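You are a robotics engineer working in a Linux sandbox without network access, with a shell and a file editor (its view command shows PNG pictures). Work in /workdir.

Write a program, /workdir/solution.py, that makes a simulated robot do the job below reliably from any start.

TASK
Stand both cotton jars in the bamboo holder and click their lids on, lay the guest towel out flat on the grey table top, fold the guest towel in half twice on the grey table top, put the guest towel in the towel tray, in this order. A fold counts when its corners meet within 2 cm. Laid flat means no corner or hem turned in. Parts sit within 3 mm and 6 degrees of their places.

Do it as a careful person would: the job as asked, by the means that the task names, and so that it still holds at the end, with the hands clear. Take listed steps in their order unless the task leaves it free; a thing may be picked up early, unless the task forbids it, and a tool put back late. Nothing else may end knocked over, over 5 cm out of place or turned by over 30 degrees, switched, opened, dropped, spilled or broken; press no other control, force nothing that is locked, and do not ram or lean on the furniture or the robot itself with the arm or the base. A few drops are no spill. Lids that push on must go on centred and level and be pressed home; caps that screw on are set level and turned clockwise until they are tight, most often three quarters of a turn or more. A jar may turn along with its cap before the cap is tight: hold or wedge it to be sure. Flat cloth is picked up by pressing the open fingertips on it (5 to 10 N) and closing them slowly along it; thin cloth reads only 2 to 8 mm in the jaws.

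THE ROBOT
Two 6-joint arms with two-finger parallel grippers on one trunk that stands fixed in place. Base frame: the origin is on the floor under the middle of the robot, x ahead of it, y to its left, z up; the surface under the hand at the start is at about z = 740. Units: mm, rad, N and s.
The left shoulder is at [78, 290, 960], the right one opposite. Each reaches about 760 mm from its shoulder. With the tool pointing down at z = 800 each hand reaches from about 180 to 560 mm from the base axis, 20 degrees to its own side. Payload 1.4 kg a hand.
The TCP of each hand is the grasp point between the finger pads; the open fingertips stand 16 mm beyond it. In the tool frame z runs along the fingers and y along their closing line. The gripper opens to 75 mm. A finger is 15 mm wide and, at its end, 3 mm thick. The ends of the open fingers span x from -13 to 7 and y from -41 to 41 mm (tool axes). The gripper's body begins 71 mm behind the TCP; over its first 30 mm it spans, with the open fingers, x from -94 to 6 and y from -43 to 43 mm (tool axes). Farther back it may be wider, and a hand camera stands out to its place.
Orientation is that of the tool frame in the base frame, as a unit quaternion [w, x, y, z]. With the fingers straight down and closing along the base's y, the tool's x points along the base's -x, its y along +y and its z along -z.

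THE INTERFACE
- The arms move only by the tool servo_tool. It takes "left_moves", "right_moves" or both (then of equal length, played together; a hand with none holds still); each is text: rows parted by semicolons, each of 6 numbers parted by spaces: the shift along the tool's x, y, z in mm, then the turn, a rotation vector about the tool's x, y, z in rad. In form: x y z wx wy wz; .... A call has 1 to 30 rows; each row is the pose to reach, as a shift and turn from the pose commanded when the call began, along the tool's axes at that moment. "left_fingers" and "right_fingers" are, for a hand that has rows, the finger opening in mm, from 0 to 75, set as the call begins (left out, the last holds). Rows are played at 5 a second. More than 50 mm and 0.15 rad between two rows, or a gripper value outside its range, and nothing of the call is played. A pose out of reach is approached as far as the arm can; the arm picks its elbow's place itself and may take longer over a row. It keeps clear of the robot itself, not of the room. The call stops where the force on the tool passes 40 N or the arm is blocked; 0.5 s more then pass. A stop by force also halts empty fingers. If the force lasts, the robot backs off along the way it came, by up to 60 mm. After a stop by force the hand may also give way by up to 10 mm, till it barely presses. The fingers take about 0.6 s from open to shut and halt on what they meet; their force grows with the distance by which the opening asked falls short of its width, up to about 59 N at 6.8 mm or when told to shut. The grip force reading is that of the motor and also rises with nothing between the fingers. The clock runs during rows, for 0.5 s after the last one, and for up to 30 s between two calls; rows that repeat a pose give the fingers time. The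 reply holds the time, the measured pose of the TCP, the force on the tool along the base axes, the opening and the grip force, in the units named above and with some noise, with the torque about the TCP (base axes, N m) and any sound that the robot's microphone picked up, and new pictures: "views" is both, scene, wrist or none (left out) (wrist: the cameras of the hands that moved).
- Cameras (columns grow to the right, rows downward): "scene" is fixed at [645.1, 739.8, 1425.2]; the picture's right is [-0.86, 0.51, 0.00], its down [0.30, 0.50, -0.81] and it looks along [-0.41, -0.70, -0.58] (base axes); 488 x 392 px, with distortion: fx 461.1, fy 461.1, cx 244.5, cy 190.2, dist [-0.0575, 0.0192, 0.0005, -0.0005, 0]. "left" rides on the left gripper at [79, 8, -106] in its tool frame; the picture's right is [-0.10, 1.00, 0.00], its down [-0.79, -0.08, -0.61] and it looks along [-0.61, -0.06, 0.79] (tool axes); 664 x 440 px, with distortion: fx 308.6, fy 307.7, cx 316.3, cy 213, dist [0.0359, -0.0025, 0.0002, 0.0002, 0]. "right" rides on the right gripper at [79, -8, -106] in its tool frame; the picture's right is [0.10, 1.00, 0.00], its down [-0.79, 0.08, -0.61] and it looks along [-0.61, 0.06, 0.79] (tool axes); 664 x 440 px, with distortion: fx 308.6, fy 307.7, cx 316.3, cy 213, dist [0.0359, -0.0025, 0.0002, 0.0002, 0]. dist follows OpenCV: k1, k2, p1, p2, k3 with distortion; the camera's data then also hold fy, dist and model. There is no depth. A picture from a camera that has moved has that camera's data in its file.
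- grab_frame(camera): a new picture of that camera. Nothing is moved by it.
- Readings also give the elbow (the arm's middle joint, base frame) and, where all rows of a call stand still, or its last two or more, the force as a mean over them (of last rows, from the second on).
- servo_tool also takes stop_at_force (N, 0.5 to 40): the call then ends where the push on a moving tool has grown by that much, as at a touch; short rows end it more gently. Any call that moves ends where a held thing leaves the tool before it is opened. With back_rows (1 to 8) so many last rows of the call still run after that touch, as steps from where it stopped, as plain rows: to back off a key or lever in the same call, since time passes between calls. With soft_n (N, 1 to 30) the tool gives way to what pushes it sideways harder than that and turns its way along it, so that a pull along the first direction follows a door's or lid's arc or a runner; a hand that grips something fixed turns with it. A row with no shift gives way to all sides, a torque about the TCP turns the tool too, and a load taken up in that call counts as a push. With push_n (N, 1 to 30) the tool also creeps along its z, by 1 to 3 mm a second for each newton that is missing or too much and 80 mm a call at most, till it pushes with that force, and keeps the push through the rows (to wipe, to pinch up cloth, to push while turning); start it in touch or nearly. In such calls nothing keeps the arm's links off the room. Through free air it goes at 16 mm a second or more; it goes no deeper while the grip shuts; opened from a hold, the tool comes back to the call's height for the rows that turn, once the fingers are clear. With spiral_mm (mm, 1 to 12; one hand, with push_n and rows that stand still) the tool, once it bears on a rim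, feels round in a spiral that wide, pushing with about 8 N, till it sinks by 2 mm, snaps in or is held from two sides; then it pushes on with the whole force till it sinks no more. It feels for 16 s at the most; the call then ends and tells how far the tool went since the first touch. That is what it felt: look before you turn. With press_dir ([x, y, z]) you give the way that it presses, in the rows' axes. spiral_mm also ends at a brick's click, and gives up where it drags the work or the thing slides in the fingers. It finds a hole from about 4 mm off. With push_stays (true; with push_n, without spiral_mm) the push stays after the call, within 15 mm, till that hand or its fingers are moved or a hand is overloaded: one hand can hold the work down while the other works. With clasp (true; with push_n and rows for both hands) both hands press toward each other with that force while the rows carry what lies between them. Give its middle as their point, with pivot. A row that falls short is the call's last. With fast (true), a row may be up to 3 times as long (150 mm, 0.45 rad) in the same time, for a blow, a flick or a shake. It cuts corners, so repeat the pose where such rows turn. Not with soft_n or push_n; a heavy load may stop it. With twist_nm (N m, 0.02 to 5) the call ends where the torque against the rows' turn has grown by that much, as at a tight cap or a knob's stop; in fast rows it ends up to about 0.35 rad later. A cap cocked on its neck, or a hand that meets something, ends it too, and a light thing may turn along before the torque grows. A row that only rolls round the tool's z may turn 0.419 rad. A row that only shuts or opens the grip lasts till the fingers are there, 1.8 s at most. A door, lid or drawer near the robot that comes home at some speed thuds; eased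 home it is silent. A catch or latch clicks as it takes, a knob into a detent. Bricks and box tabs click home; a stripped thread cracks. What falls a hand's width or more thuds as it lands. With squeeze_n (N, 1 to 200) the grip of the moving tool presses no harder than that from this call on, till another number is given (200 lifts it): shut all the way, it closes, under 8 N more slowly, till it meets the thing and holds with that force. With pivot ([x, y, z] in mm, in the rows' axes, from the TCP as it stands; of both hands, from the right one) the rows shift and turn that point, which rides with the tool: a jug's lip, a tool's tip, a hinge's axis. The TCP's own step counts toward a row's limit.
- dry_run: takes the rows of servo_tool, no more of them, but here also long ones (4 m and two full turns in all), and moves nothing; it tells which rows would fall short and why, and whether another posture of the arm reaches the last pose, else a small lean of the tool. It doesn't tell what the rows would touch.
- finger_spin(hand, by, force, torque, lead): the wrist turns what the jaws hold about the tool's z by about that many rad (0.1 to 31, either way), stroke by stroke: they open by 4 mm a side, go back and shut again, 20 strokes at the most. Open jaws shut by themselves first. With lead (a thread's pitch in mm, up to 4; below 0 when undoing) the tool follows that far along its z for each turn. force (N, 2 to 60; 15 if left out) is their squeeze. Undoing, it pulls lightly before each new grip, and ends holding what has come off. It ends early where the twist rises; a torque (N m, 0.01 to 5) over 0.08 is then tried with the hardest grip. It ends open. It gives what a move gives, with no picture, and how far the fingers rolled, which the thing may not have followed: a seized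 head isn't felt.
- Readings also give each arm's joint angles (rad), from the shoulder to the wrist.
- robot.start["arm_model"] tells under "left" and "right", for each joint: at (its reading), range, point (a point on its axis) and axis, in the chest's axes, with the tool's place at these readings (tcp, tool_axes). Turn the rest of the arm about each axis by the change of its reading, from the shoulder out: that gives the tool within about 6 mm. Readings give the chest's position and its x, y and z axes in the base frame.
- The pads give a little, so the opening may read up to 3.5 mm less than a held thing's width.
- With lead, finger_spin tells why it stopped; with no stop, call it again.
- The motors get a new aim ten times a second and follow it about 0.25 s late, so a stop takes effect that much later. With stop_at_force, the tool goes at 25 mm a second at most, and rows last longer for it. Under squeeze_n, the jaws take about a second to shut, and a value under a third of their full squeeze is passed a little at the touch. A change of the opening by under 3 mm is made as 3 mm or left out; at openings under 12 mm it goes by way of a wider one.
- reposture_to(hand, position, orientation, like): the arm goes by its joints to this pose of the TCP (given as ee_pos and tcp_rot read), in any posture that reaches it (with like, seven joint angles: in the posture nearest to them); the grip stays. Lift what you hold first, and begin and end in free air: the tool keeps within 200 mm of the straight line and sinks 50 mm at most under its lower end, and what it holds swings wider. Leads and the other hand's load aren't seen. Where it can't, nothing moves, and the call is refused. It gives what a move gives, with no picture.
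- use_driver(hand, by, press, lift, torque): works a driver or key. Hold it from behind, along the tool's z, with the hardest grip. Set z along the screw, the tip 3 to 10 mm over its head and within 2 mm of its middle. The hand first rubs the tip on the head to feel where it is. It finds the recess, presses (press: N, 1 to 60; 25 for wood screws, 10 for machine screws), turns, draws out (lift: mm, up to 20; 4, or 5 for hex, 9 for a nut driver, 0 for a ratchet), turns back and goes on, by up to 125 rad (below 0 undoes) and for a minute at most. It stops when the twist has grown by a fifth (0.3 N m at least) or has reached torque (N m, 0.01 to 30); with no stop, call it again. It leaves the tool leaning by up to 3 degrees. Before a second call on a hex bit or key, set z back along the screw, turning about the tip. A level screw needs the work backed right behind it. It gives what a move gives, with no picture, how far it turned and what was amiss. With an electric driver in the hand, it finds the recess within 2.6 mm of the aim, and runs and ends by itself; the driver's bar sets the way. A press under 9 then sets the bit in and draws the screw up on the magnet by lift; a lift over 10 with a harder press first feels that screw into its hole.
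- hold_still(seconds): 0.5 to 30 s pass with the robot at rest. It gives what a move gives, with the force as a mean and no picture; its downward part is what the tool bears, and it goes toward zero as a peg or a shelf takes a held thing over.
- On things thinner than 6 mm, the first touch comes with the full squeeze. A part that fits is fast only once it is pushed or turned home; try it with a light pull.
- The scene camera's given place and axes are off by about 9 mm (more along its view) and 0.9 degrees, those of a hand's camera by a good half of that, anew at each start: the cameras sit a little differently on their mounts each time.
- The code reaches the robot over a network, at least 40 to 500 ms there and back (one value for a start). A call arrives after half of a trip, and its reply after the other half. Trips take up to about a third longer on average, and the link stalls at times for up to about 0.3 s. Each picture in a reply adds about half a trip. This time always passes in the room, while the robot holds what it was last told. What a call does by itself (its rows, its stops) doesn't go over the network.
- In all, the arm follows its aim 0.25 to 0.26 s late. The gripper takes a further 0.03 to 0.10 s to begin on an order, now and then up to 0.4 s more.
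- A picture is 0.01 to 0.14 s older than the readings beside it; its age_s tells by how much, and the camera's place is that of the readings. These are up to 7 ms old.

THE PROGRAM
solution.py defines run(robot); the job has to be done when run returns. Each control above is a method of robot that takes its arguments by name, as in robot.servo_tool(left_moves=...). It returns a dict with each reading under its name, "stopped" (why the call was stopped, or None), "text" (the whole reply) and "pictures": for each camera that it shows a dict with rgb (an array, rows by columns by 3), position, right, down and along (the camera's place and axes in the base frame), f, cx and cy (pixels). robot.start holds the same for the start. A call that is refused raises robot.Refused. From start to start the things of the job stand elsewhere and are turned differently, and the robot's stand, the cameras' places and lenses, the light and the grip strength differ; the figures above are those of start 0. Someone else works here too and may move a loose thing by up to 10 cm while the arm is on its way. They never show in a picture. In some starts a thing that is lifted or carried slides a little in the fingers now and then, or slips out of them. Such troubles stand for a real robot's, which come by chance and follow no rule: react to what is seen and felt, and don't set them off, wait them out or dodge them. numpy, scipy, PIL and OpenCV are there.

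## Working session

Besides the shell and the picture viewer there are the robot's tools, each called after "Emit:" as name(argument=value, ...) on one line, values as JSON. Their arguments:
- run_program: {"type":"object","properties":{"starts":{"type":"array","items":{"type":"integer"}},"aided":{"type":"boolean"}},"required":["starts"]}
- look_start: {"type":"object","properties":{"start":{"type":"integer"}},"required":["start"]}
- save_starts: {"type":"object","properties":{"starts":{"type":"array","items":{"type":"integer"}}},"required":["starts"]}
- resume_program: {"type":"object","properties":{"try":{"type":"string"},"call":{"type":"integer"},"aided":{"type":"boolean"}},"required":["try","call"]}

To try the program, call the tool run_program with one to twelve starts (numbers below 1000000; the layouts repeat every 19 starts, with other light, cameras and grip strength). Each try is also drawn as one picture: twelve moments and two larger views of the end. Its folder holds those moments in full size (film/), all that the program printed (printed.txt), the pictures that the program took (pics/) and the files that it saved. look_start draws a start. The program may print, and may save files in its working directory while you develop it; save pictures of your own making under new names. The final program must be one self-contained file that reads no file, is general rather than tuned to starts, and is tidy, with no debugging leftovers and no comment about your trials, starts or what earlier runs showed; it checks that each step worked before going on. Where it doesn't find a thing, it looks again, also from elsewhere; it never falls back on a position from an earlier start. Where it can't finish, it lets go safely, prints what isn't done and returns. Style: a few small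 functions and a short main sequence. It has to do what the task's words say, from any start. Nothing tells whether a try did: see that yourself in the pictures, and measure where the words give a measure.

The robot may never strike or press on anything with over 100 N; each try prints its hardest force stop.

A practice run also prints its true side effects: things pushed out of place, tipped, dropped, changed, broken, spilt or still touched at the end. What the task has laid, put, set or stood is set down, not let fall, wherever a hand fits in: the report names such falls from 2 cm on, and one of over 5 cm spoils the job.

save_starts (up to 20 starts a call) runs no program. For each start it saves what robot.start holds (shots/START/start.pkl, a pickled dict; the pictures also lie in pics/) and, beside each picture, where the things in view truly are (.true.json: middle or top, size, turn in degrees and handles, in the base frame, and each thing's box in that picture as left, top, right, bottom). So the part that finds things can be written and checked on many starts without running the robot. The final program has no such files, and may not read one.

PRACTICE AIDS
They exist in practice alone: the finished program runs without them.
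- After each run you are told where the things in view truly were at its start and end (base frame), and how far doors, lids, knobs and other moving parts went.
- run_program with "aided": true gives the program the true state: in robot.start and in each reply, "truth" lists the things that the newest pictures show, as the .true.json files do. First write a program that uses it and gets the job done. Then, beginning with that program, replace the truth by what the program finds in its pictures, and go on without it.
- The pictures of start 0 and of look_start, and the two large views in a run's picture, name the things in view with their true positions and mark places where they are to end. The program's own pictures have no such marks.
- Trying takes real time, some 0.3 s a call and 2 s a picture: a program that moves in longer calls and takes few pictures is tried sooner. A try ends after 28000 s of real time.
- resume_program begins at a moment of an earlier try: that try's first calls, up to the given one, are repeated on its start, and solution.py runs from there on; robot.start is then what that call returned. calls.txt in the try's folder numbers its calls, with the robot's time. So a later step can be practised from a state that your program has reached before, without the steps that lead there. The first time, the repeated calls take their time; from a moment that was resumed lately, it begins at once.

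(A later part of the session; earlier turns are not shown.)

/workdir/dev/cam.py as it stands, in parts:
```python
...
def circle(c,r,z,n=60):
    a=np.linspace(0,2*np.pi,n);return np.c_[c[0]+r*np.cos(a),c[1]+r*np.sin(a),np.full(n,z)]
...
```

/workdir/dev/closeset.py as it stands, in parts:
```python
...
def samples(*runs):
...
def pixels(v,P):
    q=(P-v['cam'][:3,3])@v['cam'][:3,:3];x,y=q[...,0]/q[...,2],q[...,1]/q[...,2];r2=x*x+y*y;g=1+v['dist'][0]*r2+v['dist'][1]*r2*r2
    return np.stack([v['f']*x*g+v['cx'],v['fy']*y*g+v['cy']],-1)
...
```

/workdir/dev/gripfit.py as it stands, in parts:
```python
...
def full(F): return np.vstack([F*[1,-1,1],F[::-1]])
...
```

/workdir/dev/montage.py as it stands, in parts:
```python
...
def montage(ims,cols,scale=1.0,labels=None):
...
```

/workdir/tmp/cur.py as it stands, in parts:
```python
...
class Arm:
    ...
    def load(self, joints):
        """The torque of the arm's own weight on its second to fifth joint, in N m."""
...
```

```bash
cd /workdir; sed -n 1,175p src/p3_vision.py
```

```text
# ---------------------------------------------------------------- pictures

# A finger's outline as the hand camera sees it, with the jaws wide open (tool frame).
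FINGER = np.array([[6.3, 60, -48.8], [6, 45.1, -12.1], [5.8, 40.2, 16], [4.6, 37.9, 16],
                   [-5.1, 37.6, 15.2], [-17.5, 37.6, 1.4], [-45, 39.3, -30]])


class View:
    """A hand camera's picture, with the reading of its arm."""

    def __init__(self, arm, picture, beside):
        self.arm, self.picture, self.beside = arm, picture, beside
        self.joints, self.opening = arm.joints, arm.opening

    @property
    def camera(self):
        return self.arm.truly(self.joints) @ self.arm.mount

    def pixels(self, points):
        """Where points given in the camera's frame show in the picture."""
        lens = self.picture
        x, y = np.moveaxis(points[..., :2] / np.maximum(points[..., 2:], 1.0), -1, 0)
        r2 = np.minimum(x * x + y * y, 3.0)
        gain = 1 + float(lens["dist"][0]) * r2 + float(lens["dist"][1]) * r2 * r2
        return np.stack([lens["f"] * x * gain + lens["cx"], lens["fy"] * y * gain + lens["cy"]], -1)

    @cached_property
    def layers(self):
        """Brightness and colour differences, with the table as white."""
        rgb = cv2.GaussianBlur(self.picture["rgb"].astype(np.float32), (0, 0), 0.7) / self.arm.white
        red, green, blue = cv2.split(rgb)
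        light = (red + green + blue) / 3
        return {"light": light, "dark": -light, "either": light, "brown": red - blue, "green": 2 * (green - red),
                "tint": cv2.GaussianBlur(2 * (green - red) / (light + 0.05), (0, 0), 1.0)}

    def coloured(self, name):
        light = self.layers["light"] + 0.05
        brown, green = self.layers["brown"] / light, self.layers["green"] / light
        if name == "bamboo":
            return (brown > 0.33) & (-green < 1.04 * brown) & (-green > 0.6 * brown)
        if name == "walnut":
            return (brown > 0.33) & (-green > 1.04 * brown)
        if name == "sage":
            return (green > 0.17) & (green < 0.58) & (brown > -0.36 * green) & (brown < 0)
        if name == "teal":
            return (green > 0.5) & (brown < -0.38 * green) & (brown > -0.9 * green)
        return (light > 0.6) & (abs(brown) < 0.07) & (abs(green) < 0.08)

    @cached_property
    def clear(self):
        """The pixels that neither this hand nor the other arm covers."""
        covered = np.zeros(self.picture["rgb"].shape[:2], np.uint8)
        to_camera = inverse(self.arm.mount)
        finger = np.vstack([FINGER, [[-45, 39, -70], [6, 62, -75]]]) - [0, (75 - self.opening) / 2, 0]
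        for side in (1, -1):
            cv2.fillPoly(covered, [self.pixels(carry(to_camera, finger * [1, side, 1])).astype(np.int32)], 1)
        covered[int(self.pixels(carry(to_camera, [6, 0, -60]))[1]) - 15:] = 1
        for point in carry(inverse(self.camera), self.beside):
            if point[2] > 60 and length(point[:2]) < 1.7 * point[2]:
                radius = 60 * self.picture["f"] * length(point) / point[2] ** 2
                cv2.circle(covered, self.pixels(point).astype(int).tolist(), int(radius), 1, -1)
        clear = cv2.dilate(covered, np.ones((11, 11), np.uint8)) == 0
        clear[:2] = clear[:, :2] = clear[:, -2:] = False
        return clear

    def without(self, bodies):
        """This view with the pixels left out that some bodies cover, each given by points on it."""
        covered = np.zeros(self.clear.shape, np.uint8)
        for points in bodies:
            near = carry(inverse(self.camera), points)
            near = near[near[:, 2] > np.maximum(20, 0.6 * length(near[:, :2]))]
            if len(near):
                cv2.fillConvexPoly(covered, cv2.convexHull(self.pixels(near).astype(np.int32)), 1)
        view = copy.copy(self)
        view.layers, view.clear = self.layers, self.clear & (covered == 0)
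        return view

    def from_above(self, image, grid, z):
        """An image of this view laid on a level plane, and how well each cell is seen (0: not at all)."""
        camera = self.camera.astype(np.float32)
        rays = np.dstack([grid.places, np.full(grid.places.shape[:2], z, np.float32)]) - camera[:3, 3]
        points = rays @ camera[:3, :3]
        where = self.pixels(points).astype(np.float32)
        distance = length(rays)
        seen = cv2.remap(self.clear.astype(np.uint8), where, None, cv2.INTER_NEAREST) > 0
        seen &= (points[..., 2] > 30) & (-rays[..., 2] > 0.4 * distance)
        sharpness = -rays[..., 2] * 400 / distance**2
        return cv2.remap(image.astype(np.float32), where, None, cv2.INTER_LINEAR), seen * sharpness


class Grid:
    """Square cells on the table; rows run along y and columns along x."""

    def __init__(self, centre, reach, cell):
        steps = np.arange(-int(reach / cell), int(reach / cell) + 1) * cell
        self.cell = cell
        self.places = (np.dstack(np.meshgrid(steps, steps)) + np.asarray(centre)[:2]).astype(np.float32)

    def index(self, places):
        return (np.asarray(places)[..., :2] - self.places[0, 0]) / self.cell

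    def read(self, image, places):
        return sample(image, self.index(places))


def sample(image, where):
    return map_coordinates(image, [where[..., 1], where[..., 0]], float, order=1)


def table_white(pictures):
    """The colour that the table has for one camera."""
    rgb = np.vstack([p["rgb"][:170:4, ::4].reshape(-1, 3) for p in pictures]).astype(np.float32)
    light = rgb.mean(1, keepdims=True) + 1
    bright = light[:, 0] > np.percentile(light, 85)
    tint = np.median((rgb / light)[bright], 0)
    alike = (abs(rgb / light - tint).max(1) < 0.025) & (light[:, 0] > 0.7 * light[bright].min())
    return tint * np.median(light[alike])


# ---------------------------------------------------------------- shapes, and fitting them to pictures

def ring(radius, z, x=0.0):
    angles = np.linspace(0, 2 * np.pi, 48, endpoint=False)
    return np.c_[x + radius * np.cos(angles), radius * np.sin(angles), np.full(48, z)]


def slab(long, wide, heights):
    return np.array(list(itertools.product((-long / 2, long / 2), (-wide / 2, wide / 2), heights)))


def drum(radius, heights):
    return np.vstack([ring(radius, z) for z in heights])


JAR_RADIUS, JAR_HEIGHT = 24.5, 70.0
LID_PLUG, LID_TOP, KNOB_TOP = 6.0, 12.6, 28.0
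POCKET_SPACING, POCKET_FLOOR, HOLDER_TOP = 43.0, 8.0, 20.0
JARS = ("green jar", "white jar")
LOOSE = JARS + ("lid",)

# size: the footprint (one number: round). spot: a colour, its height, the cell to search with, and the
# bands, by distance from the footprint's edge, that have the colour and that lack it. outlines: convex
# bodies, each with the layer that is higher inside it and the pixels by which blur makes it look wider.
Kind = namedtuple("Kind", "size height spot outlines")
KINDS = {
    "holder": Kind((160, 72), HOLDER_TOP, ("bamboo", 10, 5, (-40, -3), (12, 20)),
                   [(slab(160.4, 72.1, (0.6, HOLDER_TOP)), "brown", -0.26)]
                   + [(ring(25.9, 19.8, x), "dark", -0.12) for x in (-POCKET_SPACING, POCKET_SPACING)]),
    "tray": Kind((230, 290), 25, ("walnut", 12, 10, (-50, -6), (14, 34)),
                 [(slab(227, 287.4, (4.8, 26.9)), "brown", -0.26)]),
    "table": Kind((1400, 700), 0, ("grey", 0, 16, (-90, -8), (8, 70)), [(slab(1400.7, 697, (-1.1,)), "light", 0.58)]),
    "lid": Kind((49,), KNOB_TOP, ("bamboo", 10, 2.5, (-25, -3), (6, 12)),
                [(drum(24.4, (LID_PLUG, LID_TOP)), "brown", -0.26)]),
    "green jar": Kind((49,), JAR_HEIGHT, ("sage", 69, 1.5, (-3, -0.5), (-25, -15)),
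                      [(drum(24.3, (1.5, 70.4)), "tint", -0.14)]),
    "white jar": Kind((49,), JAR_HEIGHT, ("ridge", 69.8, 1.5, (-2.5, -0.5), (-7, -4.5)),
                      [(ring(22.4, 69.8), "dark", -0.7), (ring(23.8, 69.8), "light", 0.5),
                       (drum(24.3, (1.5, 70.4)), "either", 0)]),
    "towel": Kind((240,), 60, None, []),
}


def outside(kind, places):
    """How far places, in a thing's own frame, lie outside its footprint."""
    size = np.array(KINDS[kind].size)
    if len(size) == 1:
        return length(places[..., :2]) - size[0] / 2
    beyond = abs(places[..., :2]) - size / 2
    return length(np.maximum(beyond, 0)) + np.minimum(beyond.max(-1), 0)


def evidence(views, colour, grid, z):
    """From -1 to 1: how surely each cell has a colour, over all views that see it; 0 where none does."""
```

```bash
cd /workdir; cat > tmp/t74.py <<'EOF'
import sys,pickle;sys.path.insert(0,'/workdir/dev')
from closeset import *
def rect(v,s,z,lo=-25,hi=125):
    st=np.arange(lo,hi,1.0);g=np.dstack(np.meshgrid(st,st))@s['axes']+s['place']
    px=pixels(v,np.dstack([g,np.full(g.shape[:2],z)])).astype(np.float32)
    L=cv2.GaussianBlur(v['rgb'].astype(np.float32),(0,0),0.7)
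    return cv2.remap(L,px,None,cv2.INTER_LINEAR)
if __name__=='__main__':
    S=list(samples('090'));pickle.dump(S,open('tmp/S90.pkl','wb'));ims=[];lab=[]
    for s in [s for s in S if s['state']==sys.argv[1]]:
        z=760+6*(s['state']=='TRAY');v=s['views'][0]
        im=rect(v,s,z);L=np.log(im[...,1:].mean(-1)+4);m=np.median(L[70:110,70:110])
        g=np.clip(128+(L-m)*330,0,255).astype(np.uint8);g=cv2.resize(np.dstack([g]*3),None,fx=2.2,fy=2.2,interpolation=cv2.INTER_CUBIC)
        for p,col in zip(s['true'],[(0,0,255),(0,165,255),(0,255,255),(255,0,255)]):
            q=(p[:2]-s['place'])@s['axes'].T;cv2.circle(g,tuple(((q+25.5)*2.2).round().astype(int).tolist()),2,col,-1)
        ims.append(g);lab.append('%s:%d'%(s['run'][-2:],s['call']))
    cv2.imwrite('/workdir/tmp/v.png',lg.montage(ims,5,1,lab))
EOF
python3 tmp/t74.py TRAY
```

```text
(no output)
```

View /workdir/tmp/v.png

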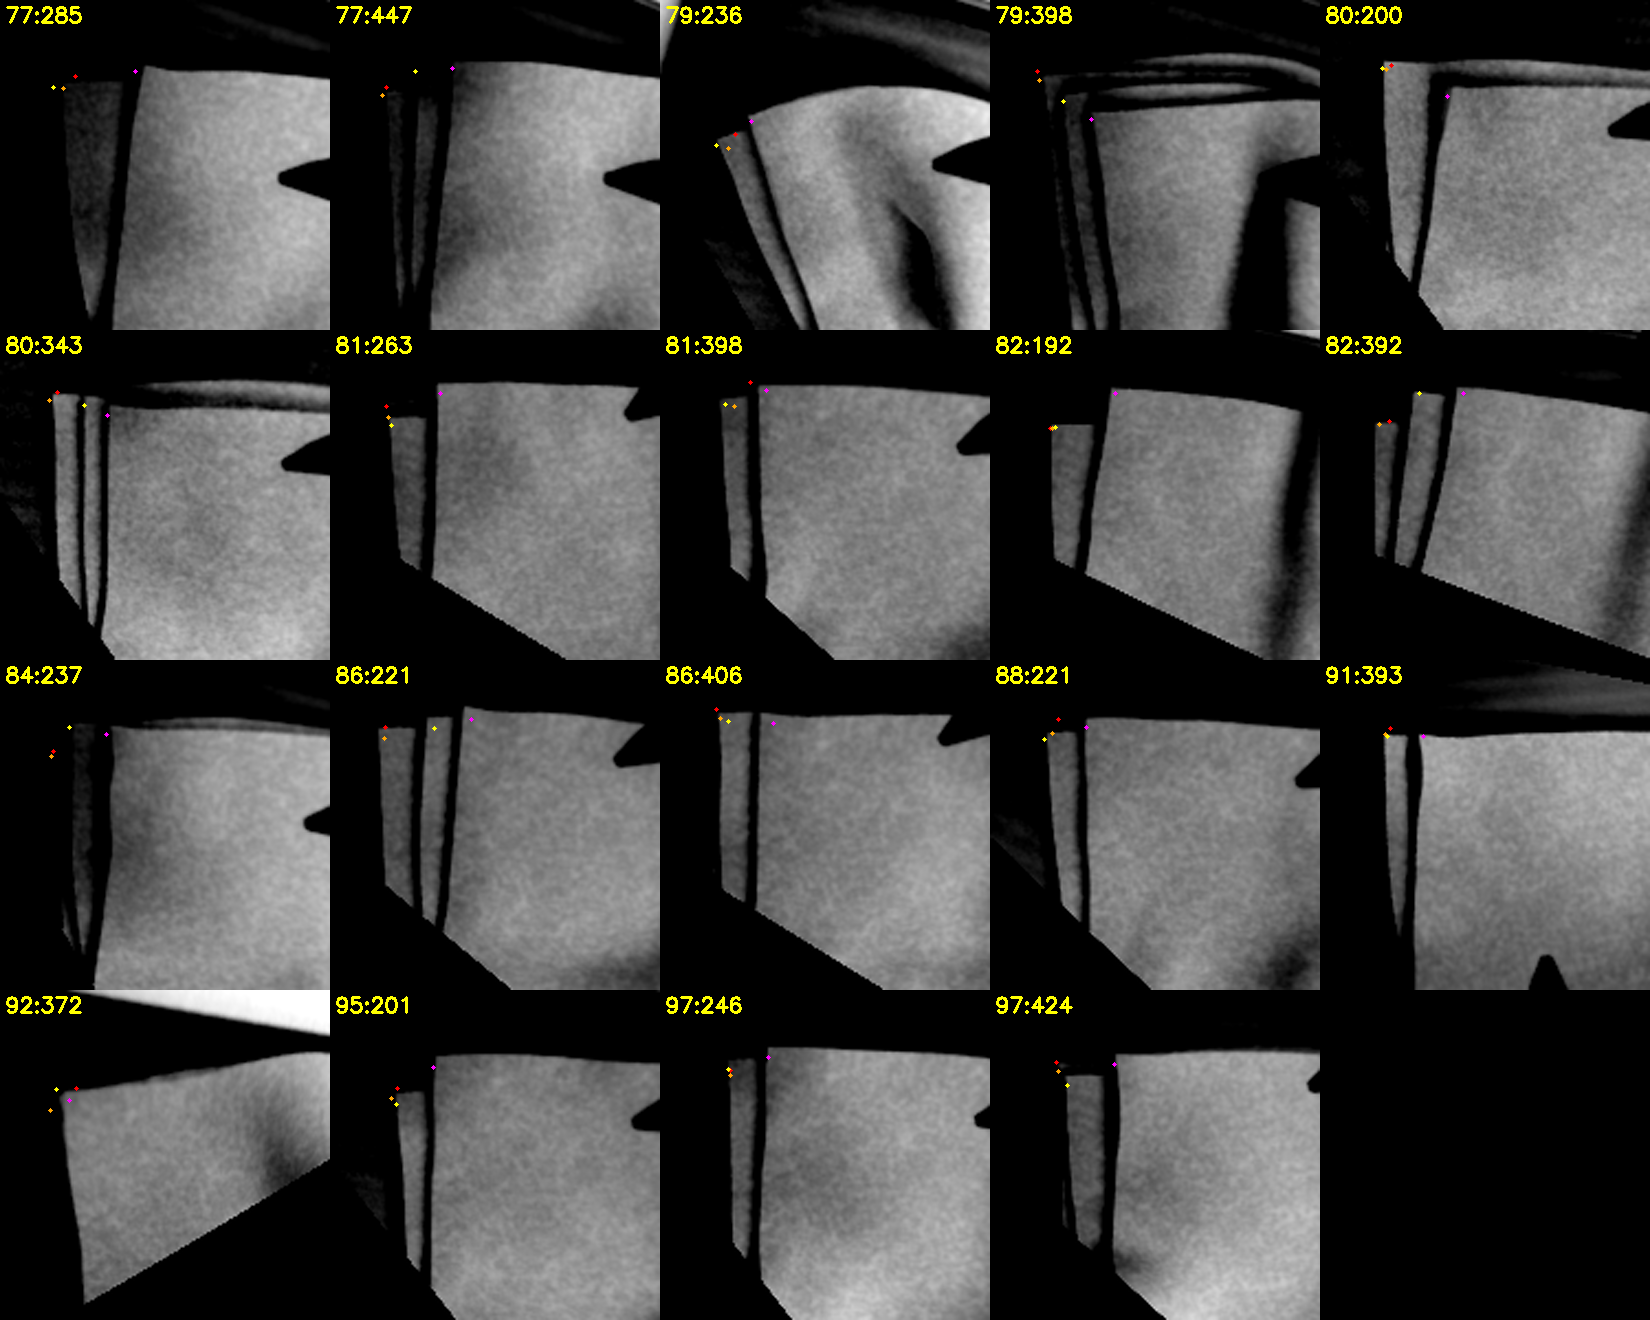

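```bash
cd /workdir; python3 tmp/t74.py FOLD2
```

```text
(no output)
```

View /workdir/tmp/v.png

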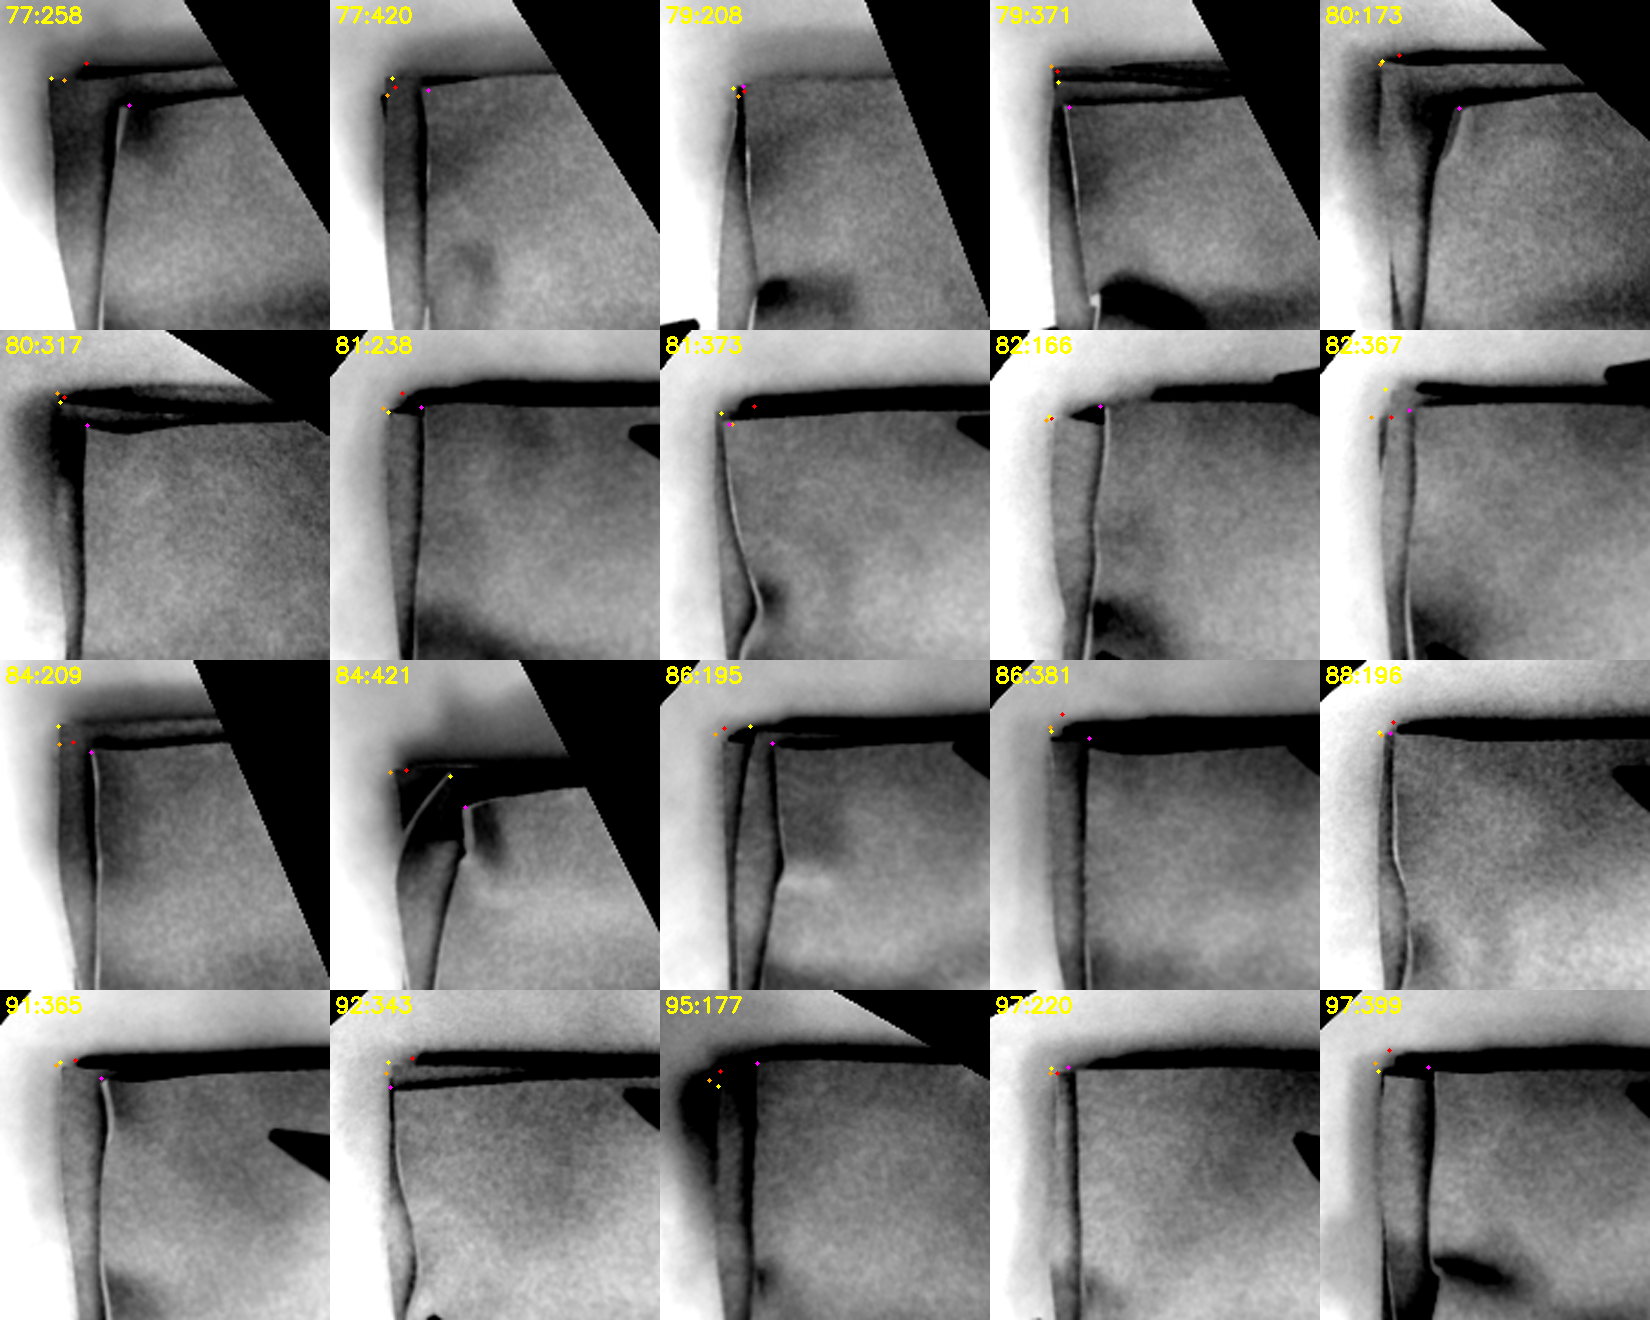

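```bash
cd /workdir; cat > tmp/t75.py <<'EOF'
import sys,pickle;sys.path.insert(0,'/workdir/dev');sys.path.insert(0,'/workdir/tmp')
from closeset import *
from t74 import rect
def prep(S):
    for s in S:
        st=pickle.load(open('/workdir/runs/%s/state.pkl'%s['run'],'rb'))
        for v in s['views']:
            v['white']=st['arms'][v['arm']=='right'][2]
def measure(s,v,T=0.03,r=5,mode=0,blur=1.0,show=False):
    z=758+6*(s['state']=='TRAY')
    im=rect(v,s,z,-25,85)/v['white'];red,green,blue=cv2.split(im.astype(np.float32));light=im.mean(-1).astype(np.float32)
    l=light+0.05;b=(red-blue)/l;g=2*(green-red)/l
    teal=cv2.morphologyEx(((g>0.5)&(b<-0.38*g)&(b>-0.9*g)).astype(np.uint8),cv2.MORPH_OPEN,np.ones((3,3),np.uint8))>0
    L=cv2.GaussianBlur(np.log(light+0.02),(0,0),blur)
    if mode==1: L=L-cv2.GaussianBlur(L,(0,0),4)
    slope=np.hypot(*np.gradient(L))
    even=cv2.morphologyEx((teal&(slope<T)).astype(np.uint8),cv2.MORPH_OPEN,cv2.getStructuringElement(cv2.MORPH_ELLIPSE,(r,r)))
    n,lab=cv2.connectedComponents(even,connectivity=4)
    c=np.bincount(lab[70:100,70:100].ravel(),minlength=2);c[0]=0;top=lab==c.argmax()
    st=np.arange(-25,85.);P=np.dstack(np.meshgrid(st,st))
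    if not top.any(): return 99,None
    tip=P[top][P[top].sum(1).argmin()]-2.5
    outs=[P[teal][(P[teal]@d).argmin()] for d in ([2,1],[1,1],[1,2])]
    Q=np.array([tip]+outs);sp=np.linalg.norm(Q[:,None]-Q,axis=-1).max()
    if show:
        gi=np.clip(128+(np.log(light+0.02)-np.log(np.median(light[70:100,70:100])+0.02))*250,0,255).astype(np.uint8);gi=np.dstack([gi]*3);gi[top,0]=255;gi[~teal,2]=160
        gi=cv2.resize(gi,None,fx=2,fy=2,interpolation=cv2.INTER_NEAREST)
        for q in Q: cv2.circle(gi,tuple(((q+25.5)*2).astype(int).tolist()),3,(0,255,0),1)
        return sp,gi
    return sp,Q
def true(s): T=s['true'][:,:2];return np.linalg.norm(T[:,None]-T,axis=-1).max()
if __name__=='__main__':
    S=pickle.load(open('tmp/S90.pkl','rb'));prep(S);t=np.array([true(s) for s in S])
    for mode in (0,1):
      for T in (0.012,0.016,0.02,0.025,0.03,0.04):
        for r in (3,5):
            m=np.array([measure(s,s['views'][0],T,r,mode)[0] for s in S]);e=m-t
            print(mode,T,r,'median %.1f'%np.median(e),'p10 %.1f p90 %.1f'%tuple(np.percentile(e,[10,90])),'min %.0f max %.0f'%(e.min(),e.max()))
    ims=[];lab=[]
    for s in S:
        sp,gi=measure(s,s['views'][0],0.02,5,1,show=True);ims.append(gi);lab.append('%s %.0f/%.0f'%(s['run'][-2:],sp,true(s)))
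    cv2.imwrite('/workdir/tmp/v.png',lg.montage(ims,8,1,lab))
EOF
python3 tmp/t75.py
```

```text
0 0.012 3 median 3.4 p10 -1.4 p90 20.3 min -13 max 52
0 0.012 5 median 11.5 p10 1.1 p90 45.9 min -9 max 52
0 0.016 3 median 0.6 p10 -3.0 p90 5.2 min -13 max 12
0 0.016 5 median 0.8 p10 -2.8 p90 9.4 min -11 max 27
0 0.02 3 median 0.3 p10 -3.2 p90 2.9 min -13 max 12
0 0.02 5 median 0.1 p10 -3.3 p90 3.7 min -12 max 11
0 0.025 3 median 0.0 p10 -3.2 p90 2.9 min -13 max 11
0 0.025 5 median -0.7 p10 -3.3 p90 2.8 min -13 max 10
0 0.03 3 median 0.3 p10 -3.2 p90 2.9 min -15 max 4
0 0.03 5 median -0.6 p10 -3.3 p90 1.7 min -13 max 4
0 0.04 3 median -0.2 p10 -5.5 p90 1.5 min -15 max 4
0 0.04 5 median -0.6 p10 -3.5 p90 1.6 min -15 max 4
1 0.012 3 median 5.3 p10 1.8 p90 10.5 min -7 max 31
1 0.012 5 median 7.1 p10 1.7 p90 37.9 min -4 max 57
1 0.016 3 median 2.5 p10 -0.9 p90 6.9 min -10 max 8
1 0.016 5 median 3.1 p10 0.2 p90 7.7 min -7 max 30
1 0.02 3 median 2.0 p10 -2.3 p90 6.4 min -10 max 7
1 0.02 5 median 1.5 p10 -1.6 p90 5.7 min -12 max 8
1 0.025 3 median 1.9 p10 -3.1 p90 6.1 min -15 max 10
1 0.025 5 median 0.8 p10 -2.5 p90 5.0 min -13 max 6
1 0.03 3 median 0.3 p10 -3.1 p90 3.9 min -15 max 6
1 0.03 5 median 0.6 p10 -3.5 p90 4.4 min -15 max 5
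1 0.04 3 median 0.0 p10 -8.2 p90 2.4 min -14 max 6
1 0.04 5 median -0.7 p10 -4.4 p90 3.2 min -14 max 5
```

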